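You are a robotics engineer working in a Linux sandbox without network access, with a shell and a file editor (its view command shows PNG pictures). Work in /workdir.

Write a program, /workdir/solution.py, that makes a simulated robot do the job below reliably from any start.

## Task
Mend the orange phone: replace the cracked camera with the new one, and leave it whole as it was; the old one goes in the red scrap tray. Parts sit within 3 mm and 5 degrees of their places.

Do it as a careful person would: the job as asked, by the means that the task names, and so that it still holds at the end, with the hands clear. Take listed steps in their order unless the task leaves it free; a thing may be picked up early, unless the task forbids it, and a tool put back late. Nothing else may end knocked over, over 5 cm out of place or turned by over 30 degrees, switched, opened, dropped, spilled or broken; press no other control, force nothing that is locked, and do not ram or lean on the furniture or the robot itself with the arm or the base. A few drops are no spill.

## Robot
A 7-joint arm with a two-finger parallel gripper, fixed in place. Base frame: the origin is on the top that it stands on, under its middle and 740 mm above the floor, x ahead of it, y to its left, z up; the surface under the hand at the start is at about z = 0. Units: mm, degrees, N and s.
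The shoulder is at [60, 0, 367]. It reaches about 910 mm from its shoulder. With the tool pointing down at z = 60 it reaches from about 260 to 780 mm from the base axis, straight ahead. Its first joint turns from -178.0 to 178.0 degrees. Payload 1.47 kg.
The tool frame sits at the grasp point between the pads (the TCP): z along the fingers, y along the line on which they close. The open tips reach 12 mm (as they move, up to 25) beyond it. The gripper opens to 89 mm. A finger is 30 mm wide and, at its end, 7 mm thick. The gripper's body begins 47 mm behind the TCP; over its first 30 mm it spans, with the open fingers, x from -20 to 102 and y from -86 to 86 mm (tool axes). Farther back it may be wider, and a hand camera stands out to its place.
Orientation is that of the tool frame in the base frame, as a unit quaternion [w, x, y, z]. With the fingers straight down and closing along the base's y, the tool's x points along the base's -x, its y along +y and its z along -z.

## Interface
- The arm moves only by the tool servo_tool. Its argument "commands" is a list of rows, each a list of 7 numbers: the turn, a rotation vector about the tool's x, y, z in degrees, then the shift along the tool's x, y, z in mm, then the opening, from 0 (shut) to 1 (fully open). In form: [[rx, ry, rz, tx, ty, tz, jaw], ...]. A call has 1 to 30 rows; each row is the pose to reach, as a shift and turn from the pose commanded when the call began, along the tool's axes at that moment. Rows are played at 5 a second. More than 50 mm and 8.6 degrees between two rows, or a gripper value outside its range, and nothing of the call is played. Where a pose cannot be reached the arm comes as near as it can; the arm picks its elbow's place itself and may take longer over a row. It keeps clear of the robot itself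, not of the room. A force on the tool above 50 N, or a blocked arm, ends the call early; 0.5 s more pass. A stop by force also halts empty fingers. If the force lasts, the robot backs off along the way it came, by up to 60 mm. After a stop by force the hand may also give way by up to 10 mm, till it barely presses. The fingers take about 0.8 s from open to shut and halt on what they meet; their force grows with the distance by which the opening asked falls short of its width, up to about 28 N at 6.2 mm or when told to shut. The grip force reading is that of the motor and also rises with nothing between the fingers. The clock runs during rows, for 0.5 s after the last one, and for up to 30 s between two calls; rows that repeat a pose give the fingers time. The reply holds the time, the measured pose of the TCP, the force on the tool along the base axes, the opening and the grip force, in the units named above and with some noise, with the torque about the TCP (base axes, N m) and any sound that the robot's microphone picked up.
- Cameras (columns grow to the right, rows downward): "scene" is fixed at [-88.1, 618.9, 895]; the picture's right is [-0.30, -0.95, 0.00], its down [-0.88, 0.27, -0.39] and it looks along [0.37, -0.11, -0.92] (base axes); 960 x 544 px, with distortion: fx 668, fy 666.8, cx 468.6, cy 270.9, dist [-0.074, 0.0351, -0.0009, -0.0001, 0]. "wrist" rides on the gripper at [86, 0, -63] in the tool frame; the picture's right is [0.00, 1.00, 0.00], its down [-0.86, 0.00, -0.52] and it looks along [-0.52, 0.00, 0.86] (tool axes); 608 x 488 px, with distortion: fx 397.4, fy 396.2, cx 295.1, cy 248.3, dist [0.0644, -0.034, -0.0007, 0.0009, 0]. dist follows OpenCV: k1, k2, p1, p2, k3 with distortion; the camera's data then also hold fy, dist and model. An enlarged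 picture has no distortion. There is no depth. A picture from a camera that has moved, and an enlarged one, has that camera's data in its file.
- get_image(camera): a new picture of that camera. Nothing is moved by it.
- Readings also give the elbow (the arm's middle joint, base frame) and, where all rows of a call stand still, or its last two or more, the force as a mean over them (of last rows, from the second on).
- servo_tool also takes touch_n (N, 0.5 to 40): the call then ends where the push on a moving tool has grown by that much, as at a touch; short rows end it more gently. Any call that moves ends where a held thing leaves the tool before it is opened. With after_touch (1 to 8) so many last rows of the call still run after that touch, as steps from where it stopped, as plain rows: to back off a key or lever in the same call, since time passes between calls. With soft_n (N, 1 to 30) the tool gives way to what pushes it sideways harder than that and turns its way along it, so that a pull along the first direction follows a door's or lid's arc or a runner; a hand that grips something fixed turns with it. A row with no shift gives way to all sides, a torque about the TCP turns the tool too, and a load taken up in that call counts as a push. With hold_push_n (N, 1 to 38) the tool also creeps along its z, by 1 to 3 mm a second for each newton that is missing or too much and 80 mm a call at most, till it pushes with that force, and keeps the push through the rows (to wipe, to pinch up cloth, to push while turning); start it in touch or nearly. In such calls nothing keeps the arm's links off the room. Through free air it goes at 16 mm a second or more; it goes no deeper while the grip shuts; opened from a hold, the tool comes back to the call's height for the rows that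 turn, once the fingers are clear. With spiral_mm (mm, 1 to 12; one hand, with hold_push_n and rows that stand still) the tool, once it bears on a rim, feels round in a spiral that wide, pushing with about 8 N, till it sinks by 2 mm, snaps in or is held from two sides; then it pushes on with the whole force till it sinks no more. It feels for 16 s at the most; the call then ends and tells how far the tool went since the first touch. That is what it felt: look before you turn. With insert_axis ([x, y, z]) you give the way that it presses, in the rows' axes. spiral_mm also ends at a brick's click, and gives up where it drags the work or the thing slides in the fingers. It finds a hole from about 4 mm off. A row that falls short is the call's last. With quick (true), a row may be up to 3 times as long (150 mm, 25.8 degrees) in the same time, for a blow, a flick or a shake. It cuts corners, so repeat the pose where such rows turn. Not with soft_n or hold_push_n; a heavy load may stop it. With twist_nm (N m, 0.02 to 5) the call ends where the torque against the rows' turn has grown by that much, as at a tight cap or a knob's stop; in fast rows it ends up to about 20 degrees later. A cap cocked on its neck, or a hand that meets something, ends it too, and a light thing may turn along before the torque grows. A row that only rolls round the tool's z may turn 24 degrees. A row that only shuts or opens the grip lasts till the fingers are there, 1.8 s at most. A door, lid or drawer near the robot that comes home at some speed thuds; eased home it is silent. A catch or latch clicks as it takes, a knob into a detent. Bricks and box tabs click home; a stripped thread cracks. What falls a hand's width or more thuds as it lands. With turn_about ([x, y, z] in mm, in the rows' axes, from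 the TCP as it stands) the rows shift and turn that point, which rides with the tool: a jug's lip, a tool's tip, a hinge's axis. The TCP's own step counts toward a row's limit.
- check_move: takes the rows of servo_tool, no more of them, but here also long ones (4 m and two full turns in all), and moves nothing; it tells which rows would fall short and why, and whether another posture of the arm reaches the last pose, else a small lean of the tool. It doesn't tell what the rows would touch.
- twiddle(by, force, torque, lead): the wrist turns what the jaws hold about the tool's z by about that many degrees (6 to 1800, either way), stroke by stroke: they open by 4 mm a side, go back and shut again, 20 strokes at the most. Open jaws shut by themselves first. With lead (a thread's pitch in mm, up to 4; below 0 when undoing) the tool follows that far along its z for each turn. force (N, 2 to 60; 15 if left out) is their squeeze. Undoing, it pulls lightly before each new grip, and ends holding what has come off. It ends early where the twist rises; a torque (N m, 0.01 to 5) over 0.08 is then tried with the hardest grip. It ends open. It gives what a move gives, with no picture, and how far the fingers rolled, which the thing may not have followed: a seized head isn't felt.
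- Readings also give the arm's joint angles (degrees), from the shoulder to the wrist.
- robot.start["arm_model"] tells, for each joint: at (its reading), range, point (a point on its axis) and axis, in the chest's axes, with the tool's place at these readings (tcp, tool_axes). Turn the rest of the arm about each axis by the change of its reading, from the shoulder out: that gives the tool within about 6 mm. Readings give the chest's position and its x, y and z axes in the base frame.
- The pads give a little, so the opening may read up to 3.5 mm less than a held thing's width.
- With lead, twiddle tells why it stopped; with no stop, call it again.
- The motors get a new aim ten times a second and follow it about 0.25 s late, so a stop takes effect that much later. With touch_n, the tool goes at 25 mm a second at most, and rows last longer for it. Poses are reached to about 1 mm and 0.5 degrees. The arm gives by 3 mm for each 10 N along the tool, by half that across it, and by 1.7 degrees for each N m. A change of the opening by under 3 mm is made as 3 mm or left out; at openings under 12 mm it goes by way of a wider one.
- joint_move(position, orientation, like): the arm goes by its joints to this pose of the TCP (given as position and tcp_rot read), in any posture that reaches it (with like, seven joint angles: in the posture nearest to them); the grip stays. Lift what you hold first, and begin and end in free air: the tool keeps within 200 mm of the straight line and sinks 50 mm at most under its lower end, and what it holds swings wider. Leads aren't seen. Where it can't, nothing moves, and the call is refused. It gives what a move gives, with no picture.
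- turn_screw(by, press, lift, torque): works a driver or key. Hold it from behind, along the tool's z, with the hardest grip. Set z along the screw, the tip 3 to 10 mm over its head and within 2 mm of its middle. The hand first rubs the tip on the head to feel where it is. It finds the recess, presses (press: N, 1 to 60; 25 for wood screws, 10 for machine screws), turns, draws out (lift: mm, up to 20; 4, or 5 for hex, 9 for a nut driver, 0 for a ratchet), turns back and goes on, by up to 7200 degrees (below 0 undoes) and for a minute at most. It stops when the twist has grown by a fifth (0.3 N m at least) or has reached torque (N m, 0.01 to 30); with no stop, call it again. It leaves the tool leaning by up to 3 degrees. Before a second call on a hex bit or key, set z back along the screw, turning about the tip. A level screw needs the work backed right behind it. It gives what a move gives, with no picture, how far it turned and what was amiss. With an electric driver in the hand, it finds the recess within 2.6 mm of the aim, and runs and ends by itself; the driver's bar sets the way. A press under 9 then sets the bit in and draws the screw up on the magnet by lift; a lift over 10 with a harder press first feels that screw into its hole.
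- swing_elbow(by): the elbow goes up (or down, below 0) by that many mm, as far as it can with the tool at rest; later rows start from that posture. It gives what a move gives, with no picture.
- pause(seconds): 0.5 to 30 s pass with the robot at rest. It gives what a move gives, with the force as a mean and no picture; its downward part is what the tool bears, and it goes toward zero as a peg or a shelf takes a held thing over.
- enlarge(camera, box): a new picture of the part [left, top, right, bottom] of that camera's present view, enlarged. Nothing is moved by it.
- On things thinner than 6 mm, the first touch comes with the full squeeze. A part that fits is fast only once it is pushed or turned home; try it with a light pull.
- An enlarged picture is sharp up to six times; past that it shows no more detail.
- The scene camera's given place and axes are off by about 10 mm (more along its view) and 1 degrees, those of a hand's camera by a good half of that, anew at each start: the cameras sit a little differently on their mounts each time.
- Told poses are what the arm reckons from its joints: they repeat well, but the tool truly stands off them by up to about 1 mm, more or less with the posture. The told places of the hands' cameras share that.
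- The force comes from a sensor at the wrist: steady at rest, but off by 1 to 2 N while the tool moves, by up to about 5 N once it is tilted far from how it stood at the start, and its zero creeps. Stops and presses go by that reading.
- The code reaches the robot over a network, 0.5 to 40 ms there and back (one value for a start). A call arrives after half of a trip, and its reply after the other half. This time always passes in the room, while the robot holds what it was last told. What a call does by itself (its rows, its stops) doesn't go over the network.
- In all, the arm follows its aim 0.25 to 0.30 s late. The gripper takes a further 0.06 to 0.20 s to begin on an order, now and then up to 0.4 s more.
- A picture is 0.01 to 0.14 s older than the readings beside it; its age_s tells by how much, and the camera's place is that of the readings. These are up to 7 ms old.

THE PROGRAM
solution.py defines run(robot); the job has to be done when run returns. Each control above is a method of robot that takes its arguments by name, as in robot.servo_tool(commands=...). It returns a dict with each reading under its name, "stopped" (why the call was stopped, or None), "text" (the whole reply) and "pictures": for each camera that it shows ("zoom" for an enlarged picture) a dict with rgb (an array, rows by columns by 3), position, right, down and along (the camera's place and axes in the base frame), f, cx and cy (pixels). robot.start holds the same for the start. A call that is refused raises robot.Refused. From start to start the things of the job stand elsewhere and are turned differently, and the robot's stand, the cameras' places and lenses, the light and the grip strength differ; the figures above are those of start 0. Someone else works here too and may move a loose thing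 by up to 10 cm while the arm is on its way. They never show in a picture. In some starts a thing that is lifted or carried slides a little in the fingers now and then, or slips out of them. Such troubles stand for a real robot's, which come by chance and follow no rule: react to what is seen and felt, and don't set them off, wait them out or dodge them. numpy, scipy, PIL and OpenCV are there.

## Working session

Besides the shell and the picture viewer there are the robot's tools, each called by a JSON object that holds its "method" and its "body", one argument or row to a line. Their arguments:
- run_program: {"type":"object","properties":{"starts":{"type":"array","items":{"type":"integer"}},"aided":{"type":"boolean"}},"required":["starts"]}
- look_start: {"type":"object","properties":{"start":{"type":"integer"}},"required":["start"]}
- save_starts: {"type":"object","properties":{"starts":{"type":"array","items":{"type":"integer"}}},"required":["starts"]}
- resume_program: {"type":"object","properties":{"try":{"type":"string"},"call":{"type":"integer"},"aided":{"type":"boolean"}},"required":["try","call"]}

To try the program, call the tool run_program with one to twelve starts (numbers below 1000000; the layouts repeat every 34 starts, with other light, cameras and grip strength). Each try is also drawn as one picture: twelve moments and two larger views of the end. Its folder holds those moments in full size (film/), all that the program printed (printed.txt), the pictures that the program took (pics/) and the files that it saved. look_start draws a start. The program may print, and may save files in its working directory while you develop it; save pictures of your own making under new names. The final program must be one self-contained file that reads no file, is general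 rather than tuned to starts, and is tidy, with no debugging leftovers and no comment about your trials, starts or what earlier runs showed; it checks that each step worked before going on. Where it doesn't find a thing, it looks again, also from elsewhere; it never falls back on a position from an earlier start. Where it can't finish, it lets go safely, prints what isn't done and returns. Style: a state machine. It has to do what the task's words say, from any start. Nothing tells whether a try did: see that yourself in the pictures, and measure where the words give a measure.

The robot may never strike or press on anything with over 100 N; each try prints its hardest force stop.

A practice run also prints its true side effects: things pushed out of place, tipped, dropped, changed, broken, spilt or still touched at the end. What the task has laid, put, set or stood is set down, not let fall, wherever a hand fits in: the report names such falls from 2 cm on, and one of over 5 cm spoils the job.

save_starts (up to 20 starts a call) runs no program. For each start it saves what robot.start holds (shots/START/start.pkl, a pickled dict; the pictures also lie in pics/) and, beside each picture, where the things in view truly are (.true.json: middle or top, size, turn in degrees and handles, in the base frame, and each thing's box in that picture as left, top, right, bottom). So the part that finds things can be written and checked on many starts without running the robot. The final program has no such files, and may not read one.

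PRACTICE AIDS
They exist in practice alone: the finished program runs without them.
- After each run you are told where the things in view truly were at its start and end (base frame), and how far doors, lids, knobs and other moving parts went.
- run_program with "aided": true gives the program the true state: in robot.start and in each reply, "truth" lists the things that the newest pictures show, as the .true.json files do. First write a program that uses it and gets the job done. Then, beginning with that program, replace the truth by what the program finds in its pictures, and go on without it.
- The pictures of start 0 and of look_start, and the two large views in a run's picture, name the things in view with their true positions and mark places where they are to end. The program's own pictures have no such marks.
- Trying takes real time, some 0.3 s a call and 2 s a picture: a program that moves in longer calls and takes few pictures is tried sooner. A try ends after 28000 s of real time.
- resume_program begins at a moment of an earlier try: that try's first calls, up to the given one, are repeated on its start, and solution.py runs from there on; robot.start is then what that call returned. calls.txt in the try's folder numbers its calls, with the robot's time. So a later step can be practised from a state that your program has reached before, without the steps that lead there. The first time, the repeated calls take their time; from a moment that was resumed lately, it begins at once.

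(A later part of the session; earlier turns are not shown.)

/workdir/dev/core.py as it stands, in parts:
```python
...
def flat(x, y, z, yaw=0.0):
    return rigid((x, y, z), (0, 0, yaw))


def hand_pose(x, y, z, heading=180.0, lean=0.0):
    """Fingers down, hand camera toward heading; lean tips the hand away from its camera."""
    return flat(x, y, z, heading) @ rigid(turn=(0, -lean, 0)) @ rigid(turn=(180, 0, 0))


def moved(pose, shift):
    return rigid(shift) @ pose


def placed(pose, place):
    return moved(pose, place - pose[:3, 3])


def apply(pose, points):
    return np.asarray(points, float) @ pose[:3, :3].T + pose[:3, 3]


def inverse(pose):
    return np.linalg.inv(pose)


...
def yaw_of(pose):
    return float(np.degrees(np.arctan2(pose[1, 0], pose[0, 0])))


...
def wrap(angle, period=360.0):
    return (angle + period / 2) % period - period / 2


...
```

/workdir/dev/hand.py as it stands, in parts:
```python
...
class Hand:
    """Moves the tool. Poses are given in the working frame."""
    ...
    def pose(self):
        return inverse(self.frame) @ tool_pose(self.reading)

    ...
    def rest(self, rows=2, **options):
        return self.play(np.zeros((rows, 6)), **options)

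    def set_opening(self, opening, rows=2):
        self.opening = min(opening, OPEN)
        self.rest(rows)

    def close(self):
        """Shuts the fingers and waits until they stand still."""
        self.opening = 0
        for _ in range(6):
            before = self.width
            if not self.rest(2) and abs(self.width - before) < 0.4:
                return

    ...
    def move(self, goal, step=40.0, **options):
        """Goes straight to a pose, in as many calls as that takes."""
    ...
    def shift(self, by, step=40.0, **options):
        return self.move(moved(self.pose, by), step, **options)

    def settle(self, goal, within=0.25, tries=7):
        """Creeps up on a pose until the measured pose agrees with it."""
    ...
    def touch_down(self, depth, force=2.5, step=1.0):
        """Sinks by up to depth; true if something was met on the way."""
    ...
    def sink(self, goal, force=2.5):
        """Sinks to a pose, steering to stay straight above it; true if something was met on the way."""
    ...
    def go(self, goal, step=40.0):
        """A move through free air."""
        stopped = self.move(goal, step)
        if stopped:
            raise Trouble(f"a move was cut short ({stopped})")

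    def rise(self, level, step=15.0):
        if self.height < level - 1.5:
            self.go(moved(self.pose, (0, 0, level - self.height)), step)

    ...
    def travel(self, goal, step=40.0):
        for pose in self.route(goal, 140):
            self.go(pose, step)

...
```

```bash
cd /workdir; cat dev/core.py dev/bench.py
```

```text
"""Mends the orange phone: strips it down to the cracked camera, scraps that, fits the new one and closes it up.

All places are in the frame of the phone's jig: x toward the phone's camera end, y to its left, z up from the bench.
"""
from dataclasses import dataclass
from itertools import product
from typing import Callable

import cv2
import numpy as np
from scipy.ndimage import gaussian_filter1d
from scipy.optimize import least_squares
from scipy.spatial.transform import Rotation

OPEN = 88.8
SHOULDER = np.array([60.0, 0.0, 367.0])


# ---------------------------------------------------------------- geometry

def rigid(shift=(0, 0, 0), turn=(0, 0, 0)):
    """A 4 x 4 pose from a shift (mm) and a rotation vector (degrees)."""
    pose = np.eye(4)
    pose[:3, :3] = Rotation.from_rotvec(np.asarray(turn, float), degrees=True).as_matrix()
    pose[:3, 3] = shift
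    return pose


def flat(x, y, z, yaw=0.0):
    return rigid((x, y, z), (0, 0, yaw))


def hand_pose(x, y, z, heading=180.0, lean=0.0):
    """Fingers down, hand camera toward heading; lean tips the hand away from its camera."""
    return flat(x, y, z, heading) @ rigid(turn=(0, -lean, 0)) @ rigid(turn=(180, 0, 0))


def moved(pose, shift):
    return rigid(shift) @ pose


def placed(pose, place):
    return moved(pose, place - pose[:3, 3])


def apply(pose, points):
    return np.asarray(points, float) @ pose[:3, :3].T + pose[:3, 3]


def inverse(pose):
    return np.linalg.inv(pose)


def turn_of(pose):
    return Rotation.from_matrix(pose[:3, :3]).as_rotvec(degrees=True)


def yaw_of(pose):
    return float(np.degrees(np.arctan2(pose[1, 0], pose[0, 0])))


def tilt_of(pose):
    return float(np.degrees(np.arccos(np.clip(pose[2, 2], -1, 1))))


def wrap(angle, period=360.0):
    return (angle + period / 2) % period - period / 2


def direction(angle):
    return np.array([np.cos(np.radians(angle)), np.sin(np.radians(angle))])


def tool_pose(reading):
    w, x, y, z = reading["tcp_rot"]
    pose = rigid(reading["position"])
    pose[:3, :3] = Rotation.from_quat([x, y, z, w]).as_matrix()
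    return pose


def camera_pose(picture):
    pose = rigid(picture["position"])
    axes = np.column_stack([picture["right"], picture["down"], picture["along"]])
    pose[:3, :3] = Rotation.from_matrix(axes).as_matrix()
    return pose


def tip_depth(opening):
    """How far the fingertips reach beyond the TCP."""
    return float(np.interp(opening, [0, 12, 18, 27, 36, 44, 52.8, 61.9, 76.1, 88.8],
                           [24.5, 25.2, 25.3, 25.05, 24.5, 23.7, 22.5, 20.8, 16.8, 12.2]))


# ---------------------------------------------------------------- pictures

class View:
    """One picture with the pose of its camera and, for the hand's camera, of the fingers in front of it."""

    def __init__(self, picture, pose, tool=None, opening=OPEN, gains=(1, 1, 1)):
        self.rgb = np.asarray(picture["rgb"], np.float32) * np.asarray(gains, np.float32)
        self.pose, self.tool, self.opening = pose, tool, opening
        self.focal = np.array([picture["f"], picture.get("fy", picture["f"])], float)
        self.centre = np.array([picture["cx"], picture["cy"]], float)
        self.dist = np.asarray(picture.get("dist", np.zeros(5)), float)
        self.size = np.array(self.rgb.shape[1::-1])

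    def project(self, points, pose=None):
        local = apply(inverse(self.pose if pose is None else pose), points)
        depth = np.maximum(local[..., 2], 1e-3)
        x, y = np.clip(local[..., 0] / depth, -1.6, 1.6), np.clip(local[..., 1] / depth, -1.6, 1.6)
        k1, k2, p1, p2, k3 = self.dist
        r2 = np.minimum(x * x + y * y, 2.2)
        gain = 1 + r2 * (k1 + r2 * (k2 + r2 * k3))
        bent = np.stack([x * gain + 2 * p1 * x * y + p2 * (r2 + 2 * x * x),
                         y * gain + p1 * (r2 + 2 * y * y) + 2 * p2 * x * y], -1)
        return bent * self.focal + self.centre

    def sees(self, points):
        """Which points lie in the picture and not behind a finger."""
        pixels = self.project(points)
        seen = np.all((pixels >= 2) & (pixels <= self.size - 3), -1)
        if self.tool is not None:
            eye = apply(inverse(self.tool), self.pose[:3, 3])
            sight = apply(inverse(self.tool), points) - eye
            for x in (17, 0, -15):
                share = (x - eye[0]) / np.minimum(sight[..., 0], -1e-6)
                rise = tip_depth(self.opening) + 1 - eye[2] - share * sight[..., 2]
                beside = np.abs(eye[1] + share * sight[..., 1]) - self.opening / 2
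                seen &= ~((share < 1) & (rise > 0) & (beside > -1.2) & (beside < 11 + 0.8 * rise))
        return seen

    def slide_to(self, point, z):
        """Where the line of sight through a point meets the level z."""
        eye = self.pose[:3, 3]
        return eye + (point - eye) * (z - eye[2]) / (point[2] - eye[2])

    def sample(self, pixels):
        pixels = pixels.astype(np.float32)
        return cv2.remap(self.rgb, pixels[..., 0], pixels[..., 1], cv2.INTER_LINEAR, borderMode=cv2.BORDER_REPLICATE)

    def plan(self, grid, z):
        """The picture as seen from straight above on the level z, and where it holds."""
        points = grid.points(z)
        return self.sample(self.project(points)), self.sees(points)


class Grid:
    """A raster over the bench: columns run along x, rows along y."""

    def __init__(self, low, high, step):
        self.low, self.step = np.asarray(low, float), step
        self.shape = tuple(np.ceil((np.asarray(high) - self.low) / step).astype(int)[::-1] + 1)

    @classmethod
    def around(cls, centre, half, step):
        return cls(np.asarray(centre[:2]) - half, np.asarray(centre[:2]) + half, step)

    def points(self, z):
        rows, columns = np.indices(self.shape)
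        return np.dstack([self.place(np.dstack([columns, rows])), np.full(self.shape, z)])

    def place(self, cells):
        return self.low + np.asarray(cells, float) * self.step

    def cell(self, places):
        return (np.asarray(places, float)[..., :2] - self.low) / self.step


# ---------------------------------------------------------------- the bench

BENCH_COLOUR = np.array([120.0, 140.0, 155.0])
MAT_HEIGHT, TRAY_HEIGHT, TRAY_DEPTH, POST_HEIGHT = 2.0, 16.0, 12.0, 11.0


class Eyes:
    """The hand's camera, corrected for how it sits on its mount and for the colour of the light."""

    def __init__(self, hand):
        self.hand, self.robot = hand, hand.robot
        self.lens = self.robot.start["pictures"]["wrist"]
        self.mount = inverse(tool_pose(self.robot.start)) @ camera_pose(self.lens)
        self.error = np.eye(4)
        self.gains = np.ones(3)
        self.tool = None    # the tool's pose in the last picture

    def view(self, picture):
        told = inverse(self.hand.frame) @ camera_pose(picture)
        self.tool = told @ inverse(self.mount)
        return View(picture, told @ self.error, self.tool, self.hand.width, self.gains)

    def look(self):
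        return self.view(self.robot.get_image(camera="wrist")["pictures"]["wrist"])

    def enlarge(self, box):
        return self.view(self.robot.enlarge(camera="wrist", box=[int(edge) for edge in box])["pictures"]["zoom"])

    def look_at(self, pose, length, width):
        """An enlarged view of a rectangle."""
        view = View(self.lens, self.hand.pose @ self.mount @ self.error)
        pixels = view.project(apply(pose, patch(length, width)))
        scale = np.clip(np.max(np.ptp(pixels, axis=0) / view.size), 1 / 6, 0.99)
        size = view.size * scale
        corner = np.clip((pixels.min(0) + pixels.max(0) - size) / 2, 0, view.size - 1 - size)
        return self.enlarge(np.r_[corner, corner + size])

    def quarters(self):
        size = np.array(self.lens["rgb"].shape[1::-1]) - 1
        return [self.enlarge(np.r_[size * corner, size * np.add(corner, 0.57)])
                for corner in ((0, 0), (0.43, 0), (0, 0.43), (0.43, 0.43))]


class Block:
    """A box that the hand has to keep off; its pose is that of its top face."""

    def __init__(self, pose, length, width):
        self.pose, self.half = pose, np.array([length, width]) / 2

    def beside(self, points):
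        beyond = np.abs(apply(inverse(self.pose), points)[..., :2]) - self.half
        return np.linalg.norm(np.maximum(beyond, 0), axis=-1) + np.minimum(beyond.max(axis=-1), 0)

    def gap(self, points):
        above = points[..., 2] - self.pose[2, 3]
        return np.where(above > 0.3, np.maximum(self.beside(points), 2 + above), self.beside(points))


JIG, PHONE = Block(flat(0, 0, SCREW_HEIGHT), 158, 98), Block(flat(0, 0, CASE_HEIGHT), 134, 74)


def hand_outline(opening):
    """Points on the outside of the fingers and of the hand's body, in the tool frame."""
    tip = tip_depth(opening)
    fingers = [(x, side * (opening / 2 + share * (7 + 0.45 * rise)), tip - rise)
               for x in np.linspace(-15, 15, 7) for side in (-1, 1) for share in (0, 1) for rise in (0, 7, 15, 30)]
    body = [(x, y, -47) for x in (-20, 40, 102) for y in (-86, 0, 86)]
    body += [(x, y, z) for x in (-55, 105) for y in (-55, 0, 55) for z in (-77, -130, -200)]
    return np.array(fingers), np.array(body, float)


def bench_colour(image, valid):
    plain = valid & ~(is_red(image) | is_orange(image) | is_blue(image) | is_green(image))
    return np.median(image[plain], axis=0)


def find_tray(views, grid):
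    """The pose of the tray's rim, or None."""
    best, best_share = None, 0.55
    for view in views:
        for guess, turn in product(search(view, TRAY, grid, TRAY_HEIGHT, range(0, 180, 4), 4), (0, 180)):
            pose, share = fit([view], TRAY, guess @ flat(0, 0, 0, turn), (9, 9, 0.4, 0.01, 0.01, 9), 4)
            if share > best_share and share_of(is_red, view, pose, patch(55, 70, z=-TRAY_DEPTH)) > 0.6:
                best, best_share = pose, share
    return best


class Bench:
    """A map of what stands round the jig, made from views from above."""

    grid = Grid((-290, -400), (290, 400), 2.0)
    cells = grid.points(0)

    def __init__(self, views):
        """The first views, with no part laid out yet, show the tall things and how far the mat goes."""
        self.posts = []
        image, seen = self.update(views)
        known = np.any([block.beside(self.cells) < 22 for block in self.blocks([PHONE])], axis=0)
        other = morph(seen & ~(self.table | is_red(image) | known), cv2.MORPH_OPEN, 14, self.grid)
        self.tall = self.hulls(morph(other, cv2.MORPH_CLOSE, 24, self.grid), 9000)
        self.tall |= np.maximum.accumulate(self.tall & (self.cells[..., 0] > 90), axis=1)
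        self.tall_gap = self.distances(~self.tall)
        self.mat_area = self.hulls(self.mat & ~self.tall, 9000)
        self.posts = [Block(flat(*cv2.minAreaRect(places.astype(np.float32))[0], POST_HEIGHT), 13, 13)
                      for places in blobs(is_green(image) & ~self.tall, self.grid, 900)]

    def update(self, views):
        """Notes where the tray is, and where bench and mat lie bare."""
        image, nearest = np.zeros(self.cells.shape, np.float32), np.full(self.grid.shape, np.inf)
        for view in views:
            plan, valid = view.plan(self.grid, 0)
            distance = np.where(valid, np.linalg.norm(self.cells - view.pose[:3, 3], axis=-1), np.inf)
            plan *= BENCH_COLOUR / bench_colour(plan, valid & (self.cells[..., 0] < 100))
            image[distance < nearest] = plan[distance < nearest]
            nearest = np.minimum(nearest, distance)
        image, seen = cv2.GaussianBlur(image, (0, 0), 0.8), np.isfinite(nearest)
        self.tray, self.bumps = find_tray(views, self.grid), []
        tone = np.log((image + 4) / BENCH_COLOUR)
        table = seen & (np.ptp(tone, axis=-1) < 0.14) & (np.abs(tone.mean(axis=-1)) < 0.8)
        self.table = morph(table, cv2.MORPH_CLOSE, 5, self.grid)
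        mat = morph(is_red(image), cv2.MORPH_CLOSE, 5, self.grid)
        if self.tray is not None:
            mat &= Block(self.tray, 90, 106).beside(self.cells) > 4
        self.mat = morph(mat, cv2.MORPH_OPEN, 10, self.grid)
        return image, seen

    def hulls(self, mask, least):
        filled = np.zeros(self.grid.shape, np.uint8)
        for places in blobs(mask, self.grid, least):
            cv2.drawContours(filled, [cv2.convexHull(np.int32(self.grid.cell(places)))], 0, 1, -1)
        return filled > 0

    def distances(self, mask):
        return cv2.distanceTransform(mask.astype(np.uint8), cv2.DIST_L2, 5) * self.grid.step

    def room(self, mask, places):
        """For each row of places, how far the nearest of them is from the edge of a bare area."""
        return self.read(self.distances(mask & ~self.tall), places).min(axis=-1)

    def read(self, layer, places):
        cells = np.clip(np.round(self.grid.cell(places)).astype(int), 0, np.array(self.grid.shape[::-1]) - 1)
        return layer[cells[..., 1], cells[..., 0]]

    def level(self, place):
        """The height of what a thing at this place would lie on."""
        if self.in_tray(place):
            return self.tray[2, 3] - TRAY_DEPTH
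        return MAT_HEIGHT if self.read(self.mat_area, place) else 0.0

    def in_tray(self, place):
        return self.tray is not None and Block(self.tray, 77, 93).beside(np.r_[place[:2], 0]) < 0

    def blocks(self, loose):
        walls = []
        if self.tray is not None:
            walls = [Block(self.tray @ flat(x, y, 0), length, width) for x, y, length, width in
                     ((40, 0, 6, 101), (-40, 0, 6, 101), (0, 48, 85, 6), (0, -48, 85, 6))]
        return [JIG] + self.posts + self.bumps + walls + loose

    def clearance(self, poses, opening, loose):
        """For each pose of the tool, the room that its fingers have; the body counts for less, as it needs more."""
        fingers, body = hand_outline(opening)
        poses = np.asarray(poses)
        points = np.einsum("nij,pj->npi", poses[:, :3, :3], np.vstack([fingers, body])) + poses[:, None, :3, 3]
        behind_leaflet = points - np.maximum(points[..., 2:], 0) * [0.3, 0, 0]
        gaps = np.min([self.read(self.tall_gap, behind_leaflet)] + [block.gap(points) for block in self.blocks(loose)], 0)
        gaps[:, len(fingers):] -= 5
        return gaps.min(axis=1)
```

```bash
cd /workdir; cat dev/vis.py; ls runs | tail -20; cat runs/034*/printed.txt
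```

```text
# ---------------------------------------------------------------- edge models

def outline(x, y, length, width, radius, spacing, top=0.0, bottom=None, rounding=0.0, hole=False):
    """Points round a rounded rectangle: place, normal into the air, top, bottom, rounding."""
    half = np.array([length, width]) / 2 - radius
    rows = []
    for side in range(4):
        normal, along = direction(90 * side), direction(90 * side + 90)
        out, span = abs(half @ normal), abs(half @ along)
        count = int(round(2 * span / spacing))
        rows += [(normal * (out + radius) + along * span * ((2 * k + 1) / count - 1), normal) for k in range(count)]
        count = int(round(np.pi / 2 * radius / spacing))
        for k in range(count):
            bend = direction(90 * (side + (k + 0.5) / count))
            rows.append((normal * out + along * span + bend * radius, bend))
    return np.array([[x + place[0], y + place[1], *(-normal if hole else normal),
                      top, top if bottom is None else bottom, rounding] for place, normal in rows])


def circle(x, y, radius, spacing, **options):
    return outline(x, y, 2 * radius, 2 * radius, radius, spacing, **options)


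class Shape:
    """The edges of a thing, about the middle of its top face."""

    def __init__(self, *curves):
        table = np.vstack(curves)
        self.places, self.normals = table[:, :2], table[:, 2:4]
        self.top, self.bottom, self.rounding = table[:, 4:].T
        self.radius = np.linalg.norm(self.places, axis=1).max()

    def edges(self, eye):
        """Where the edges show from an eye: a wall that faces it ends at its foot."""
        ahead = np.sum((eye[:2] - self.places) * self.normals, axis=1)
        slant = np.arctan2(np.maximum(-ahead, 0), eye[2] - self.top)
        inset = self.rounding * (1 - np.cos(slant))
        z = np.where(ahead > 0, self.bottom, self.top - self.rounding * (1 - np.sin(slant)))
        return np.column_stack([self.places - self.normals * inset[:, None], z])


class Match:
    """Edges found in a view near those of a shape, each as a plane through the camera."""

    def __init__(self, view, shape, pose, reach):
        self.view = view
        eye = apply(inverse(pose), view.pose[:3, 3])
        points = shape.edges(eye)
        normals = np.column_stack([shape.normals, np.zeros(len(points))])
        tangents = np.cross([0, 0, 1], normals)
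        self.pixel = np.linalg.norm(eye) / view.focal[0]
        reach = max(reach, 2 * self.pixel)
        step = max(self.pixel / 2, reach / 14)
        count = int(np.ceil(reach / step)) + 3
        offsets = np.arange(-count, count + 1) * step
        profile = points[:, None] + normals[:, None] * offsets[:, None]
        colours = np.mean([view.sample(view.project(apply(pose, profile + tangents[:, None] * k * 2 * step)))
                           for k in (-1, 0, 1)], axis=0)
        slope = gaussian_filter1d(colours, 1.5, axis=1, order=1)
        strength = 3.8 * np.linalg.norm(slope, axis=2)
        before, middle, after = strength[:, :-2], strength[:, 1:-1], strength[:, 2:]
        peaks = (middle >= before) & (middle > after) & (np.abs(offsets[1:-1]) <= reach)
        merit = peaks * middle / (middle + 25) * np.exp(-(offsets[1:-1] / reach) ** 2)
        best = (np.arange(len(points)), merit.argmax(axis=1))
        bend = np.minimum(before[best] - 2 * middle[best] + after[best], -1e-6)
        found = offsets[1:-1][best[1]] + step * np.clip(0.5 * (before[best] - after[best]) / bend, -1, 1)
        seen = view.sees(apply(pose, points))
        keep = seen & peaks[best] & (middle[best] > 13)
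        planes = np.cross(points + normals * found[:, None] - eye, tangents)
        planes /= np.linalg.norm(planes, axis=1, keepdims=True)
        self.points = points[keep]
        self.planes = planes[keep] @ (inverse(view.pose) @ pose)[:3, :3].T
        self.weights = np.minimum(middle[best][keep] / 40, 1)
        self.seen, self.total = seen.sum(), len(points)

    def misfit(self, pose, camera=None):
        local = apply(inverse(self.view.pose if camera is None else camera) @ pose, self.points)
        return np.sum(local * self.planes, axis=1)

    def agreeing(self, pose):
        return np.sum(np.abs(self.misfit(pose)) < 0.25 + 0.7 * self.pixel)


def soften(residuals, scale):
    """Residuals whose squares sum to a loss that forgives outliers."""
    return np.sign(residuals) * np.sqrt(np.log1p((residuals / scale) ** 2))


LEVEL = (9, 9, 0.01, 0.01, 0.01, 9)


def fit(views, shape, start, slack=LEVEL, reach=3.0):
    """Fits a shape to views; slack is the doubt in shift and turn. Gives the pose and the share of edges found."""
    change = np.zeros(6)
    slack = np.asarray(slack, float)
    for share in (1, 0.7, 0.45, 0.3, 0.2):
        span = max(reach * share, 0.7)
        matches = [Match(view, shape, start @ rigid(change[:3], change[3:]), span) for view in views]

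        def residuals(trial):
            pose = start @ rigid(trial[:3], trial[3:])
            return np.concatenate([trial / slack] + [
                0.6 * match.weights * soften(match.misfit(pose), span / 4) for match in matches])

        change = least_squares(residuals, change, x_scale=np.minimum(slack, 1), max_nfev=12).x
    pose = start @ rigid(change[:3], change[3:])
    seen = sum(max(match.seen, 0.6 * match.total) for match in matches)
    return pose, sum(match.agreeing(pose) for match in matches) / seen


def search(view, shape, grid, z, yaws, count=3):
    """The level poses at which a shape agrees best with the edges of a view."""
    image, valid = view.plan(grid, z)
    image = cv2.GaussianBlur(image, (0, 0), 0.8)
    gx, gy = cv2.Sobel(image, cv2.CV_32F, 1, 0) / 8, cv2.Sobel(image, cv2.CV_32F, 0, 1) / 8
    field = np.dstack([(gx * gx - gy * gy).sum(-1), 2 * (gx * gy).sum(-1)])
    field *= (valid / ((gx * gx + gy * gy).sum(-1) + 30))[..., None]
    half = int(shape.radius / grid.step) + 2
    field = cv2.copyMakeBorder(cv2.GaussianBlur(field, (0, 0), 0.8), *[half] * 4, cv2.BORDER_CONSTANT)
    upper = shape.top > -3
    angles = np.arctan2(shape.normals[upper, 1], shape.normals[upper, 0])
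    found = []
    for yaw in yaws:
        cells = np.round(shape.places[upper] @ flat(0, 0, 0, yaw)[:2, :2].T / grid.step).astype(int) + half
        doubled = 2 * (angles + np.radians(yaw))
        template = np.zeros((2 * half + 1, 2 * half + 1, 2), np.float32)
        np.add.at(template, (cells[:, 1], cells[:, 0]), np.column_stack([np.cos(doubled), np.sin(doubled)]))
        _, score, _, cell = cv2.minMaxLoc(cv2.matchTemplate(field, template, cv2.TM_CCORR))
        found.append((score, flat(*grid.place(cell), z, yaw)))
    poses = []
    for _, pose in sorted(found, key=lambda entry: -entry[0]):
        if all(np.linalg.norm(pose[:2, 3] - other[:2, 3]) > 6 or abs(wrap(yaw_of(pose) - yaw_of(other))) > 12
               for other in poses):
            poses.append(pose)
    return poses[:count]


SCREWS = Shape(*[circle(72 * i, 42 * j, 4.05, 0.8) for i in (-1, 1) for j in (-1, 1)])
SCREW_HEIGHT, CASE_HEIGHT = 12.0, 36.0
CASE = Shape(outline(0, 0, 124.6, 61.6, 9, 3, bottom=-11.5, rounding=2.5),
             outline(47.6, 0, 17, 45.4, 4, 2, bottom=-1.4, hole=True))
SHELL = Shape(outline(0, 0, 121, 58, 7, 3, bottom=-10.3, rounding=1.5),
              outline(48, 0, 14.8, 43.6, 2.8, 2), circle(21.6, 0, 4.9, 1.5))
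SHIELD = Shape(outline(0, 0, 37.7, 53.8, 1.5, 3, bottom=-0.8), circle(-8.6, -0.5, 4.95, 1),
               outline(-13.1, -13, 5.4, 4.4, 0, 1.2), outline(-4.05, -12.95, 6.9, 6.5, 0, 1.2),
               outline(-5.2, 12.75, 6.2, 6.5, 0, 1.2))
BRACKET = Shape(outline(0, 0, 14, 47.8, 1.2, 1.5, bottom=-0.4),
                *[circle(0, y, radius, 1, bottom=-0.4, hole=True)
                  for y, radius in ((-14.3, 3.75), (-0.5, 4.6), (14.5, 5.4))])
CAMERA = Shape(outline(0, 0, 12.8, 12.8, 0.8, 0.8, rounding=0.25), circle(0, 0, 5.25, 0.7), circle(0, 0, 4.25, 1.5))
CAMERA_BACK = Shape(outline(0, 0, 12.8, 12.8, 0.8, 0.8, rounding=0.25))
TRAY = Shape(outline(0, 0, 82, 100, 11, 3, bottom=-4), outline(25.5, 0, 13.2, 49, 0, 3, top=-12))


# ---------------------------------------------------------------- finding things

def blobs(mask, grid, least):
    """The patches of a mask that cover at least so many square mm, largest first, as places."""
    count, labels, stats, _ = cv2.connectedComponentsWithStats(mask.astype(np.uint8))
    order = sorted(range(1, count), key=lambda k: -stats[k, cv2.CC_STAT_AREA])
    return [grid.place(np.argwhere(labels == k)[:, ::-1]) for k in order
            if stats[k, cv2.CC_STAT_AREA] * grid.step ** 2 >= least]


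def disc(diameter, grid):
    size = 2 * int(diameter / grid.step / 2) + 1
    return cv2.getStructuringElement(cv2.MORPH_ELLIPSE, (size, size))


def morph(mask, operation, diameter, grid):
    return cv2.morphologyEx(mask.astype(np.uint8), operation, disc(diameter, grid)) > 0


def channels(image):
    return np.moveaxis(image + 4, -1, 0)


def is_orange(image):
    red, green, blue = channels(image)
    return (red > 1.55 * green) & (green > 1.6 * blue)


def is_blue(image):
    red, green, blue = channels(image)
    return (blue > 1.55 * red) & (blue > 1.3 * green)


def is_red(image):
    red, green, blue = channels(image)
    return (red > 1.5 * green) & (green < 1.6 * blue)


def is_green(image):
    red, green, blue = channels(image)
    return (green > 1.5 * red) & (green > 1.3 * blue)


def is_gold(image):
    red, green, blue = channels(image)
    return (green > 0.6 * red) & (green < 1.04 * red) & (green > 1.4 * blue) & (green - blue > 14)


def share_of(test, view, pose, places):
    """The share of these places on a thing whose colour passes a test."""
    points = apply(pose, places)
    seen = view.sees(points)
    return float(test(view.sample(view.project(points)[None])[0][seen]).mean()) if seen.any() else 0.0


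def patch(length, width, x=0.0, y=0.0, z=0.0):
    return np.array([[x + a * length, y + b * width, z]
                     for a in np.linspace(-0.5, 0.5, 7) for b in np.linspace(-0.5, 0.5, 7)])


def spot_phone(view, grid):
    """The pose of the phone in its jig, from a view of the whole bench; None if it does not show."""
    image, valid = view.plan(grid, CASE_HEIGHT)
    orange = morph(is_orange(cv2.GaussianBlur(image, (0, 0), 1)) & valid, cv2.MORPH_OPEN, 10, grid)
    jig = np.vstack([patch(120, 6, y=side * 42, z=SCREW_HEIGHT - CASE_HEIGHT) for side in (-1, 1)])
    best, best_share = None, 0.5
    for places in blobs(orange, grid, 3000):
        centre, sides, angle = cv2.minAreaRect(places.astype(np.float32))
        if not (48 < min(sides) < 80 and 90 < max(sides) < 150):
            continue
        angle += 90 * (sides[0] < sides[1])
        yaws = angle + np.add.outer([0, 180], [-4, -2, 0, 2, 4]).ravel()
        for guess in search(view, CASE, Grid.around(centre, 90, 1.0), CASE_HEIGHT, yaws):
            pose, share = fit([view], CASE, guess, (9, 9, 9, 0.01, 0.01, 9), 4)
            window = share_of(is_orange, view, pose, patch(8, 30, x=47.6))
            if share > best_share and window < 0.5 and share_of(is_blue, view, pose, jig) > 0.3:
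                best, best_share = moved(pose, view.slide_to(pose[:3, 3], CASE_HEIGHT) - pose[:3, 3]), share
    return best


def calibrate(views):
    """From views of the jig's screws: how the hand's camera sits off its told pose, and where the jig is."""
    def unpack(values):
        return rigid(values[:3], values[3:6]), flat(values[6], values[7], SCREW_HEIGHT, values[8])

    def misfits(values):
        error, jig = unpack(values)
        return np.concatenate([match.misfit(jig, match.view.pose @ error) for match in matches])

    guesses = []
    for view in views:
        case = search(view, CASE, Grid.around((0, 0), 95, 1.0), CASE_HEIGHT, (-2, 0, 2), 1)[0]
        for reach in (7, 3):
            case, _ = fit([view], CASE, case, (9, 9, 9, 0.5, 0.5, 3), reach)
        guesses.append(case @ rigid((0, 0, SCREW_HEIGHT - CASE_HEIGHT)))
    doubt = np.array([10, 10, 10, 1, 1, 1, 20, 20, 5])
    values = np.zeros(9)
    for scales in ((10, 1.5), (1.5, 0.5)):
        matches = [Match(view, SCREWS, fit([view], SCREWS, guess, (2, 2, 2, 0.5, 0.5, 1), 2.5)[0], 0.8)
                   for view, guess in zip(views, guesses)]
        for scale in scales:
            values = least_squares(lambda trial: np.r_[soften(misfits(trial), scale), trial / doubt], values).x
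        error, jig = unpack(values)
        guesses = [view.pose @ inverse(view.pose @ error) @ jig for view in views]
    agreeing = np.sum(np.abs(misfits(values)) < 0.6) / (len(views) * len(SCREWS.places))
    return error, moved(jig, (0, 0, -SCREW_HEIGHT)), agreeing
026_start13
026_start3
027_start1
028_start1
029_start1
030_start0
030_start12
030_start13
030_start15
030_start17
030_start8
031_start1
032_start1
032_start13
032_start17
033_start1
033_start12
033_start13
033_start8
034_start13
27.3 0 z0 26.8 z1 29.5 [0.1 0.3 0.4] ['L30'] w 29.7 hold 15.8 1 | over 59.1 61.6 61.6 hold 11.8 [ -0.8  -0.8 -17.3] 0  
25 0 z0 25.2 z1 27.1 [-1.8  0.1  6.6] [] w 30.0 hold 13.8 1 | over 30.5 30.5 30.5 hold 20.6 [ -0.2  -0.5 -26.1] 0  
```

```bash
cd /workdir
cat > dev/e3.py <<'EOF'

np.set_printoptions(suppress=True,linewidth=170,precision=1)
def run(robot):
    h=Hand(robot); h.frame=flat(354,-594,0,225); h.opening=72; h.rest(1)
    def case():
        r=robot.get_image(camera='wrist'); t=[t for t in r['truth'] if t['name']=='bumper case'][0]
        return apply(inverse(h.frame),t['centre']),t['tilt']
    def grab(z):
        c,_=case()
        h.opening=72; h.go(hand_pose(c[0],c[1],42),10); h.sink(hand_pose(c[0],c[1],z),3); h.close(); return c
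    c=grab(27.3); h.shift((0,0,6),2)
    for o in (38,44,48,52,56,59):
        h.opening=o; s=h.rest(5); c1,t1=case(); print('A',o,h.width,h.reading['gripper_force'],'hold %.1f'%(h.height-c1[2]-5.5),t1,(s or '')[:30])
    h.set_opening(72,3); h.shift((0,0,15),5)
    for o in (48,48,44,44,50,50):
        c=grab(27.3); z1=h.height
        h.shift((0,0,8),2); h.go(hand_pose(c[0],c[1],z1+52),5); h.go(hand_pose(0,0,z1+52),20); c1,t1=case(); w0=h.width
        h.opening=o; s=h.rest(5); c2,t2=case(); print('B',o,w0,'hold %.1f'%(h.height-c1[2]-5.5),'->',h.width,'hold %.1f'%(h.height-c2[2]-5.5),c2,t2,(s or '')[:30])
        log=[]; z=h.height
        for k in range(6):
            s=h.move(hand_pose(0,0,z-3*k-3),1.5); log.append('%.1f:%.1f%s'%(h.height,h.width,'!' if s else ''))
            if h.width>58: break
        h.close(); c2,t2=case(); print('   ',log,h.width,'hold %.1f'%(h.height-c2[2]-5.5),c2-h.pose[:3,3],t2)
        if h.width<55: break
        h.shift((0,0,5),2); h.go(hand_pose(-6,-180,h.height),20); h.go(hand_pose(-6,-180,35),10); h.touch_down(15,3); h.set_opening(72,3); h.shift((0,0,15),5)
EOF
cat dev/core.py dev/vis.py dev/hand.py dev/e3.py > solution.py
```

```text
(no output)
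```

{"method": "resume_program", "body": {
  "try": "033_start13",
  "call": 458,
  "aided": true
}}

```text
start 13: the program ran to its end; ended at 661 s after 50 calls; force stops 0; side effects: mend case is still touched; picture: runs/035_start13/film.png
truly, at the start (base frame, mm): opened chassis middle [354.0, -594.0, 23.0], turned 135.0 degrees; rear shell middle [354.0, -594.0, 30.0], turned 135.0 degrees; new camera middle [283.0, -583.0, 7.0], turned 157.0 degrees; bumper case middle [354.0, -594.0, 31.0], turned 135.0 degrees; red scrap tray top [450.0, -500.0, 4.0], turned 123.0 degrees; scrap tray middle [450.0, -500.0, 8.0], turned 123.0 degrees; round cell middle [103.0, -293.0, 35.0], turned 135.0 degrees; round cell middle [73.0, -264.0, 35.0], turned -125.0 degrees; round cell middle [43.0, -234.0, 35.0], turned -25.0 degrees; repair leaflet middle [159.0, -733.0, 133.0], turned 142.0 degrees
truly, at the end (base frame, mm): opened chassis middle [354.0, -594.0, 23.0], turned 135.0 degrees; rear shell middle [354.0, -594.0, 30.0], turned 136.0 degrees; bumper case middle [350.0, -589.0, 42.0], turned 134.0 degrees; cracked camera middle [457.0, -495.0, 6.0], turned 135.0 degrees; red scrap tray top [450.0, -501.0, 4.0], turned 123.0 degrees; scrap tray middle [450.0, -501.0, 8.0], turned 123.0 degrees; repair leaflet middle [159.0, -733.0, 133.0], turned 142.0 degrees; round cell middle [66.0, -330.0, 35.0], turned -175.0 degrees; round cell middle [103.0, -293.0, 35.0], turned 135.0 degrees; contact plate middle [2.0, -380.0, 19.0], turned 137.0 degrees; round cell middle [36.0, -301.0, 35.0], turned -75.0 degrees; round cell middle [73.0, -264.0, 35.0], turned -125.0 degrees
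A 38 39.2 3.1 hold 22.0 3 
A 44 44.0 0.1 hold 21.5 4 
A 48 47.9 0.0 hold 21.4 4 
A 52 52.1 0.1 hold 20.3 4 
A 56 56.0 0.0 hold 20.2 4 
A 59 58.8 0.0 hold 19.1 4 
B 48 4.8 hold 26.7 -> 47.6 hold 20.7 [-0.  -8.5 58. ] 4 
    ['81.4:47.6', '77.8:47.6', '75.0:47.6', '72.6:47.6', '69.9:47.6', '67.5:48.4'] 46.8 hold 20.0 [ -0.6  -6.7 -25.5] 2
```

```bash
cd /workdir
cat > dev/e4.py <<'EOF'

np.set_printoptions(suppress=True,linewidth=170,precision=1)
def run(robot):
    h=Hand(robot); h.frame=flat(354,-594,0,225); h.opening=72; h.rest(1)
    def case():
        r=robot.get_image(camera='wrist'); t=[t for t in r['truth'] if t['name']=='bumper case']
        if not t: return None,None
        t=t[0]
        return flat(*apply(inverse(h.frame),t['centre']),t['yaw']+90-225),t['tilt']
    def show(tag):
        c,t=case()
        print(tag,'tool',h.pose[:3,3],'w',h.width,h.reading['gripper_force'],'F',h.force,'case',None if c is None else (c[:3,3],round(wrap(yaw_of(c)),1),t)); return c
    c=show('start')
    for depth,dv in ((5.5,0),(8,0)):
        g=c@hand_pose(59.2,0,5.5+25.2-depth,90)
        h.opening=14; h.rise(60); h.travel(placed(g,(*g[:2,3],60))); h.go(moved(g,(0,0,depth+5)),10); print('met',h.sink(g,3)); show('down')
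        h.close(); show('shut')
        h.shift((0,0,8),2); show('lifted')
        h.rise(80,5); show('up')
        goal=hand_pose(59.2,0,80,90); h.go(goal,20); h.rest(5); show('over')
        h.settle(hand_pose(59.2,0,75,90)); print('met',h.touch_down(25,2.5)); show('rest')
        h.set_opening(14,3); h.shift((0,0,20),5); c=show('released')
        h.opening=72; h.travel(hand_pose(0,0,80)); c=show('above'); g=c@hand_pose(0,0,5.5+12.5); h.go(moved(g,(0,0,14)),10); h.sink(g,3); h.close(); show('regrip')
        h.shift((0,0,20),2); show('lifted')
        h.go(hand_pose(-6,-180,h.height),20); h.go(hand_pose(-6,-180,35),10); h.touch_down(15,3); h.set_opening(72,3); h.shift((0,0,15),5); c=show('back')
EOF
cat dev/core.py dev/vis.py dev/hand.py dev/e4.py > solution.py
```

```text
(no output)
```

{"method": "resume_program", "body": {
  "try": "033_start13",
  "call": 458,
  "aided": true
}}

```text
start 13: the program ran to its end; ended at 728 s after 98 calls; force stops 0; side effects: mend case is still touched; picture: runs/036_start13/film.png
truly, at the start (base frame, mm): opened chassis middle [354.0, -594.0, 23.0], turned 135.0 degrees; rear shell middle [354.0, -594.0, 30.0], turned 135.0 degrees; new camera middle [283.0, -583.0, 7.0], turned 157.0 degrees; bumper case middle [354.0, -594.0, 31.0], turned 135.0 degrees; red scrap tray top [450.0, -500.0, 4.0], turned 123.0 degrees; scrap tray middle [450.0, -500.0, 8.0], turned 123.0 degrees; round cell middle [103.0, -293.0, 35.0], turned 135.0 degrees; round cell middle [73.0, -264.0, 35.0], turned -125.0 degrees; round cell middle [43.0, -234.0, 35.0], turned -25.0 degrees; repair leaflet middle [159.0, -733.0, 133.0], turned 142.0 degrees
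truly, at the end (base frame, mm): rear shell middle [354.0, -594.0, 30.0], turned 136.0 degrees; bumper case middle [224.0, -456.0, 27.0], turned 135.0 degrees; cracked camera middle [457.0, -495.0, 6.0], turned 135.0 degrees; red scrap tray top [450.0, -501.0, 4.0], turned 123.0 degrees; round cell middle [66.0, -330.0, 35.0], turned -175.0 degrees; round cell middle [103.0, -293.0, 35.0], turned 135.0 degrees; scrap tray middle [450.0, -501.0, 8.0], turned 123.0 degrees; contact plate middle [2.0, -380.0, 19.0], turned 137.0 degrees; round cell middle [36.0, -301.0, 35.0], turned -75.0 degrees; round cell middle [73.0, -264.0, 35.0], turned -125.0 degrees; repair leaflet middle [159.0, -733.0, 133.0], turned 142.0 degrees; round cell middle [6.0, -271.0, 35.0], turned 25.0 degrees; round cell middle [43.0, -234.0, 35.0], turned -25.0 degrees; round cell middle [-23.0, -241.0, 35.0], turned 125.0 degrees; round cell middle [14.0, -204.0, 35.0], turned 75.0 degrees; charger board middle [-79.0, -298.0, 19.0], turned 133.0 degrees
79.7   50.5] w 72.0 0.0 F [0.3 0.1 0. ] case (array([  -7.8, -180.3,    8. ]), 0.0, 0)
met True
down tool [  51.1 -180.5   37.7] w 13.7 0.1 F [ 0.3 -0.   0.1] case (array([  -7.8, -180.3,    8. ]), 0.0, 0)
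shut tool [  51.1 -180.5   37.6] w 0.0 22.8 F [ 0.4  0.3 -0.1] case (array([  -7.8, -180.3,    8. ]), 0.0, 0)
lifted tool [  51.6 -180.2   45.4] w 0.0 22.6 F [ 0.6  0.6 -0.4] case (array([  -7.8, -180.3,    8. ]), 0.0, 0)
up tool [  51.3 -180.6   80.2] w 0.0 23.2 F [0.2 0.4 0.1] case (array([  -7.8, -180.3,    8. ]), 0.0, 0)
over tool [59.8 -0.4 79.9] w 0.0 22.5 F [ 0.4  0.2 -0.1] case (array([  -7.8, -180.3,    8. ]), 0.0, 0)
met True
rest tool [58.9 -0.1 58.4] w 0.0 22.4 F [0.5 0.1 0.7] case (array([  -7.8, -180.3,    8. ]), 0.0, 0)
released tool [59.3 -0.1 78.5] w 14.0 0.1 F [ 0.5  0.2 -0.3] case (array([  -7.8, -180.3,    8. ]), 0.0, 0)
above tool [ 0.  0. 80.] w 72.5 0.0 F [0.4 0.6 0. ] case (array([  -7.8, -180.3,    8. ]), 0.0, 0)
regrip tool [  -8.1 -179.6   27.7] w 30.0 28.1 F [-0.9  0.1  4.5] case (array([  -8.5, -181. ,    8. ]), 0.0, 0)
lifted tool [  -7.6 -179.6   45.5] w 29.7 27.5 F [ 0.1  0.4 -0.7] case (array([  -8.5, -181. ,   26. ]), 0.0, 0)
back tool [  -5.4 -179.9   43.4] w 72.5 0.1 F [ 0.4  0.1 -0.4] case (array([  -6.4, -180.3,    8. ]), 0.0, 0)
met True
down tool [  52.6 -180.3   37.7] w 13.7 0.2 F [ 0.4 -0.1  0.5] case (array([  -6.4, -180.3,    8. ]), 0.0, 0)
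shut tool [  52.6 -180.3   37.7] w 0.0 22.4 F [ 0.5  0.3 -0.1] case (array([  -6.4, -180.3,    8. ]), 0.0, 0)
lifted tool [  52.3 -180.2   45.4] w 0.0 22.4 F [ 0.4  0.1 -0.3] case (array([  -6.4, -180.3,    8. ]), 0.0, 0)
up tool [  51.8 -180.7   80.1] w 0.0 22.4 F [ 0.4  0.4 -0.4] case (array([  -6.4, -180.3,    8. ]), 0.0, 0)
over tool [59.7  0.3 80.5] w 0.0 22.8 F [ 0.3  0.2 -0.2] case (array([  -6.4, -180.3,    8. ]), 0.0, 0)
met True
rest tool [59.3  0.1 58.5] w 0.0 22.9 F [0.4 0.2 0.4] case (array([  -6.4, -180.3,    8. ]), 0.0, 0)
released tool [59.2 -0.2 78.1] w 14.0 0.1 F [ 0.4  0.4 -0.2] case (array([  -6.4, -180.3,    8. ]), 0.0, 0)
above tool [ 0.2  0.1 80.7] w 72.5 0.1 F [0.5 0.4 0. ] case (array([  -6.4, -180.3,    8. ]), 0.0, 0)
regrip tool [  -6.9 -179.7   27.8] w 30.0 27.8 F [-0.9  0.1  5.6] case (array([  -6.4, -180.3,    8. ]), 0.0, 0)
lifted tool [  -6.4 -179.9   44.8] w 29.7 28.3 F [ 0.7  0.3 -0.2] case (array([  -6.4, -180.3,   25. ]), 0.0, 0)
back tool [  -5.4 -181.4   37.7] w 73.9 0.3 F [ 0.9 -0.4  0.9] case (array([  -5.7, -189.5,   27. ]), 0.0, 44)
```

```bash
cd /workdir; for r in 020 021 022 023 024 025; do for d in runs/${r}_*; do echo == $d; tail -32 $d/printed.txt | cut -c1-190; done; done; ls runs/022*
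```

```text
== runs/020_start0
[-0.1, 0.3, 1.5]
24:[-0.4, -0.2, 0.1] F[-1.9, -3.3, 21.7] snap 
  unload t=460.5 p=[220.2, 520.0, 48.5] F=[0.37, 3.17, 4.33] T=[-0.01, -0.07, 0.0] w=58.1 g=28.0  
t=462.0 p=[220.0, 518.9, 47.8] F=[-0.26, 0.29, 0.44] T=[0.06, -0.06, 0.0] w=67.9 g=0.0  
ask 61.5 w=61.9 g=0.1 lifted 61.9 0.2 None    bumper case [220.0, 325.0, 8.0] -90.0 0 [2.0, 13.0]
ask 60.5 w=60.5 g=0.0 lifted 60.0 0.0 None    bumper case [221.0, 326.0, 8.0] -90.0 0 [2.0, 13.0]
ask 59.5 w=61.9 g=9.7 lifted 52.1 0.1 stopped in row 5: the held thing left the tool; the commanded pose is now the measured one    bumper case [221.0, 317.0, 8.0] -90.0 0 [2.0, 13.0]
ask 58 w=58.8 g=2.7 lifted 57.6 0.0 None    bumper case [221.0, 317.0, 8.0] -90.0 0 [2.0, 13.0]
ask 56 w=56.4 g=1.2 lifted 55.9 0.2 None    bumper case [221.0, 317.0, 8.0] -90.0 0 [2.0, 13.0]
ask 52 w=52.3 g=1.7 lifted 51.6 0.2 None    bumper case [221.0, 310.0, 8.0] -90.0 0 [2.0, 13.0]
== runs/021_start0
59.5 (60.5, 1.0) (60.5, 1.0) (60.5, 1.4) lift (60.5, 0.9, '') (60.5, 0.5, '') (60.5, 0.7, '') (61.2, 5.5, '')
    bumper case [220.0, 327.0, 16.0] -90.0 0 [10.0, 21.0]
57 (57.1, 0.5) (57.6, 0.7) (57.1, 0.3) lift (57.6, 1.0, '') (57.1, 0.5, '') (57.1, 0.6, '') (56.9, 0.1, '')
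    bumper case [220.0, 326.0, 8.0] -90.0 0 [2.0, 13.0]
54 (54.5, 1.2) (54.5, 0.7) (54.5, 1.2) lift (54.7, 0.8, '') (54.7, 0.9, '') (54.5, 1.0, '') (54.0, 0.0, '')
    bumper case [220.0, 326.0, 8.0] -90.0 0 [2.0, 13.0]
45 (46.1, 1.7) (46.1, 1.9) (46.1, 1.7) lift (45.6, 1.6, '') (45.6, 1.5, '') (45.6, 1.5, '') (45.6, 0.9, '')
    bumper case [220.0, 327.0, 21.0] -90.0 0 [16.0, 27.0]
== runs/022_start0
0 24.2 27.1 (29.5, 26.1) (29.5, 25.6, '') (29.5, 25.6, '')    bumper case [220.0, 327.0, 21.0] -90.0 0 [15.0, 26.0]
0 26 27.4 (29.5, 24.7) (29.5, 24.5, '') (29.5, 24.7, '')    bumper case [220.0, 327.0, 23.0] -90.0 0 [17.0, 28.0]
0 28 29.1 (29.3, 27.9) (29.3, 28.2, '') (29.3, 28.1, '')    bumper case [220.0, 326.0, 22.0] -90.0 0 [17.0, 28.0]
0 29.5 30.8 (29.5, 25.6) (29.5, 25.7, '') (29.5, 25.6, '')    bumper case [220.0, 327.0, 22.0] -90.0 0 [17.0, 28.0]
0 30.5 31.8 (29.3, 27.5) (29.3, 27.8, '') (29.3, 27.9, '')    bumper case [219.0, 327.0, 22.0] -90.0 0 [16.0, 28.0]
20 26 27.4 (29.3, 27.8) (29.3, 28.3, '') (29.3, 27.3, '')    bumper case [219.0, 326.0, 22.0] -90.0 0 [16.0, 28.0]
-30 26 27.2 (29.5, 25.6) (29.5, 25.0, '') (29.5, 25.8, '')    bumper case [220.0, 326.0, 23.0] -90.0 0 [17.0, 28.0]
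-45 26 27.1 (29.3, 27.9) (29.3, 27.5, '') (29.3, 28.3, '')    bumper case [220.0, 325.0, 23.0] -90.0 0 [17.0, 28.0]
45 26 27.7 (29.3, 27.8) (29.3, 28.0, '') (29.3, 28.0, '')    bumper case [218.0, 325.0, 22.0] -90.0 0 [16.0, 28.0]
0 24.2 27.1 (29.5, 23.5) (29.5, 23.5, '') (29.5, 23.1, '')    bumper case [220.0, 325.0, 21.0] -90.0 0 [15.0, 26.0]
== runs/023_start0
[220.4, 325.7, 29.6]
t=475.9 p=[220.2, 325.8, 30.0] F=[-0.71, -0.42, 1.93] T=[0.0, 0.15, 0.03] w=29.3 g=27.5  
    bumper case [220.0, 521.0, 53.0] -90.0 0 [48.0, 59.0]
[0.  0.1 0.2] t=482.1 p=[220.1, 520.3, 54.7] F=[-0.6, -0.1, -0.1] T=[0.03, -0.09, 0.01] w=61.7 g=27.5  
    bumper case [220.0, 520.0, 36.0] -90.0 0 [31.0, 42.0]
36 t=483.0 p=[220.1, 520.4, 53.3] F=[-0.5, -0.2, -0.2] T=[0.03, -0.07, 0.01] w=61.7 g=27.7      bumper case [220.0, 520.0, 35.0] -90.0 0 [29.0, 41.0]
44 t=484.0 p=[220.1, 520.5, 53.4] F=[-0.4, -0.2, -0.2] T=[0.04, -0.06, 0.01] w=61.7 g=28.2      bumper case [220.0, 520.0, 35.0] -90.0 0 [30.0, 41.0]
52 t=484.9 p=[220.1, 520.3, 52.0] F=[-0.6, -0.4, 0.0] T=[0.05, -0.06, 0.02] w=61.7 g=28.0      bumper case [220.0, 520.0, 34.0] -90.0 0 [28.0, 39.0]
57 t=485.9 p=[220.1, 520.4, 50.7] F=[-0.6, -0.1, 0.2] T=[0.01, -0.07, 0.01] w=61.7 g=17.7      bumper case [220.0, 520.0, 33.0] -90.0 0 [27.0, 38.0]
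60 t=486.8 p=[220.1, 520.4, 50.7] F=[-0.6, 0.0, 0.3] T=[0.01, -0.08, 0.0] w=61.7 g=3.4      bumper case [220.0, 520.0, 33.0] -90.0 0 [27.0, 38.0]
63 t=488.3 p=[220.3, 520.2, 49.6] F=[-0.5, -0.3, 0.4] T=[0.06, -0.07, 0.01] w=63.1 g=0.1      bumper case [220.0, 520.0, 32.0] -90.0 0 [26.0, 38.0]
70 t=489.2 p=[220.0, 520.3, 47.7] F=[-0.6, 0.1, -0.1] T=[0.0, -0.08, 0.01] w=70.3 g=0.0      bumper case [220.0, 520.0, 32.0] -90.0 0 [26.0, 38.0]
    bumper case [220.0, 520.0, 32.0] -90.0 0 [26.0, 38.0]
== runs/024_start0
71.6:w48.7:50.0 68.6:w60.5:50.0 65.7:w61.7:47.0 64.6:w61.7:46.0 63.7:w61.7:45.0 62.4:w61.7:44.0 61.4:w61.7:43.0 60.2:w61.7:42.0 62.4:w61.7:44.0 66.2:w61.7:48.0 72.4:w61.7:54.0 84.9:w61.7:66.
(0, 1.5, 0) [219.9, 521.9, 59.5] 61.7 [219.9, 519.5, 51.1] 61.7 8.0  it sank and bears again, or is h  [220.0, 520.0, 32.0]
(1.5, -1, 0) [221.1, 519.5, 59.2] 61.7 [219.6, 520.0, 51.0] 61.7 8.9  it sank and bears again, or is h  [220.0, 520.0, 33.0]
(0, 0, 0.6) [219.8, 520.2, 60.0] 61.7 [222.5, 519.6, 54.2] 61.7 12.7  it sank and bears again, or is h  [221.0, 520.0, 36.0]
(-2, 0, -0.6) [217.9, 519.9, 59.6] 61.7 [223.9, 512.8, 59.3] 61.7 7.1   [224.0, 513.0, 41.0]
(0, 0, 0) [219.7, 519.9, 60.2] 61.7 [219.8, 519.8, 50.6] 61.7 6.9  it sank and bears again, or is h  [220.0, 520.0, 32.0]
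30:[-0.2, -0.1, 1.5] F[-1.6, -3.2, 27.9] snap 
  unload t=576.7 p=[219.8, 519.9, 49.0] F=[0.62, 4.44, 5.67] T=[-0.04, -0.05, -0.01] w=61.7 g=28.1  
  unload t=578.4 p=[219.8, 520.0, 49.0] F=[-0.14, 1.21, 1.67] T=[0.04, -0.06, 0.0] w=61.7 g=27.4  
    bumper case [220.0, 520.0, 31.0] -90.0 0 [25.0, 37.0]
== runs/025_start0
j [79.6, 6.4, -1.1, 102.1, 0.2, 71.6, -101.5] 2.7 [75.9, 83.1, 652.1]
Traceback (most recent call last):
  File "solution.py", line 162, in run
    print(a,r['joint angles'],np.round(turn_of(inverse(tool_pose(r))@F@hand_pose(*a)),2))
            ~^^^^^^^^^^^^^^^^
KeyError: 'joint angles'
== runs/025_start1
j [-13.6, -1.7, -6.3, 111.7, -0.2, 69.9, -109.6] 3.9 [101.2, -16.0, 661.0]
Traceback (most recent call last):
  File "solution.py", line 162, in run
    print(a,r['joint angles'],np.round(turn_of(inverse(tool_pose(r))@F@hand_pose(*a)),2))
            ~^^^^^^^^^^^^^^^^
KeyError: 'joint angles'
== runs/025_start13
j [-60.4, 32.4, 2.2, 65.4, -1.3, 82.3, -103.1] 6.3 [161.0, -174.0, 586.0]
Traceback (most recent call last):
  File "solution.py", line 162, in run
    print(a,r['joint angles'],np.round(turn_of(inverse(tool_pose(r))@F@hand_pose(*a)),2))
            ~^^^^^^^^^^^^^^^^
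KeyError: 'joint angles'
== runs/025_start17
j [21.7, -7.2, 0.9, 117.9, -0.1, 69.1, -112.3] 6.8 [73.9, 5.9, 664.0]
Traceback (most recent call last):
  File "solution.py", line 162, in run
    print(a,r['joint angles'],np.round(turn_of(inverse(tool_pose(r))@F@hand_pose(*a)),2))
            ~^^^^^^^^^^^^^^^^
KeyError: 'joint angles'
== runs/025_start3
j [31.2, -15.8, -10.0, 125.9, -2.9, 70.0, -112.5] 6.5 [39.1, -22.9, 663.0]
Traceback (most recent call last):
  File "solution.py", line 162, in run
    print(a,r['joint angles'],np.round(turn_of(inverse(tool_pose(r))@F@hand_pose(*a)),2))
            ~^^^^^^^^^^^^^^^^
KeyError: 'joint angles'
calls.txt
film
film.png
pics
printed.txt
solution.py
```

```bash
cd /workdir; cat > dev/e3.py <<'EOF'

np.set_printoptions(suppress=True,linewidth=170,precision=1)
def run(robot):
    h=Hand(robot); h.frame=flat(354,-594,0,225); h.opening=72; h.rest(1)
    def case():
        r=robot.get_image(camera='wrist'); t=[t for t in r['truth'] if t['name']=='bumper case'][0]
        return apply(inverse(h.frame),t['centre']),t['tilt']
    def grab(z):
        c,_=case()
        h.opening=72; h.go(hand_pose(c[0],c[1],42),10); h.sink(hand_pose(c[0],c[1],z),3); h.close(); return c
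    for z,step in ((27.3,.5),(25,.5),(27.3,1),(25,1),(29,1),(26,1),(27.3,2),(25,2),(28,2),(26,2)):
        c=grab(z); z1=h.height
        h.shift((0,0,8),2); h.go(hand_pose(c[0],c[1],z1+50),5); h.go(hand_pose(0,0,z1+50),20); c1,t1=case(); w0=h.width
        hold=h.height-c1[2]-5.5; log=[]
        for k in range(2):
            s=h.shift((0,0,-8),step); log.append('%.1f:%.1f%s'%(h.height,h.width,'!' if s else ''))
        h.close(); c2,t2=case(); print(z,step,w0,'hold %.1f'%hold,c1[2],log,h.width,'hold %.1f'%(h.height-c2[2]-5.5),c2-h.pose[:3,3],t2)
        if h.width<55: break
        h.shift((0,0,5),2); h.go(hand_pose(-6,-180,h.height),20); h.go(hand_pose(-6,-180,35),10); h.touch_down(15,3); w=h.width; h.set_opening(72,3); h.shift((0,0,15),5)
        if w<55: print('squashed at release',w)
EOF
cat dev/core.py dev/vis.py dev/hand.py dev/e3.py > solution.py
```

```text
(no output)
```

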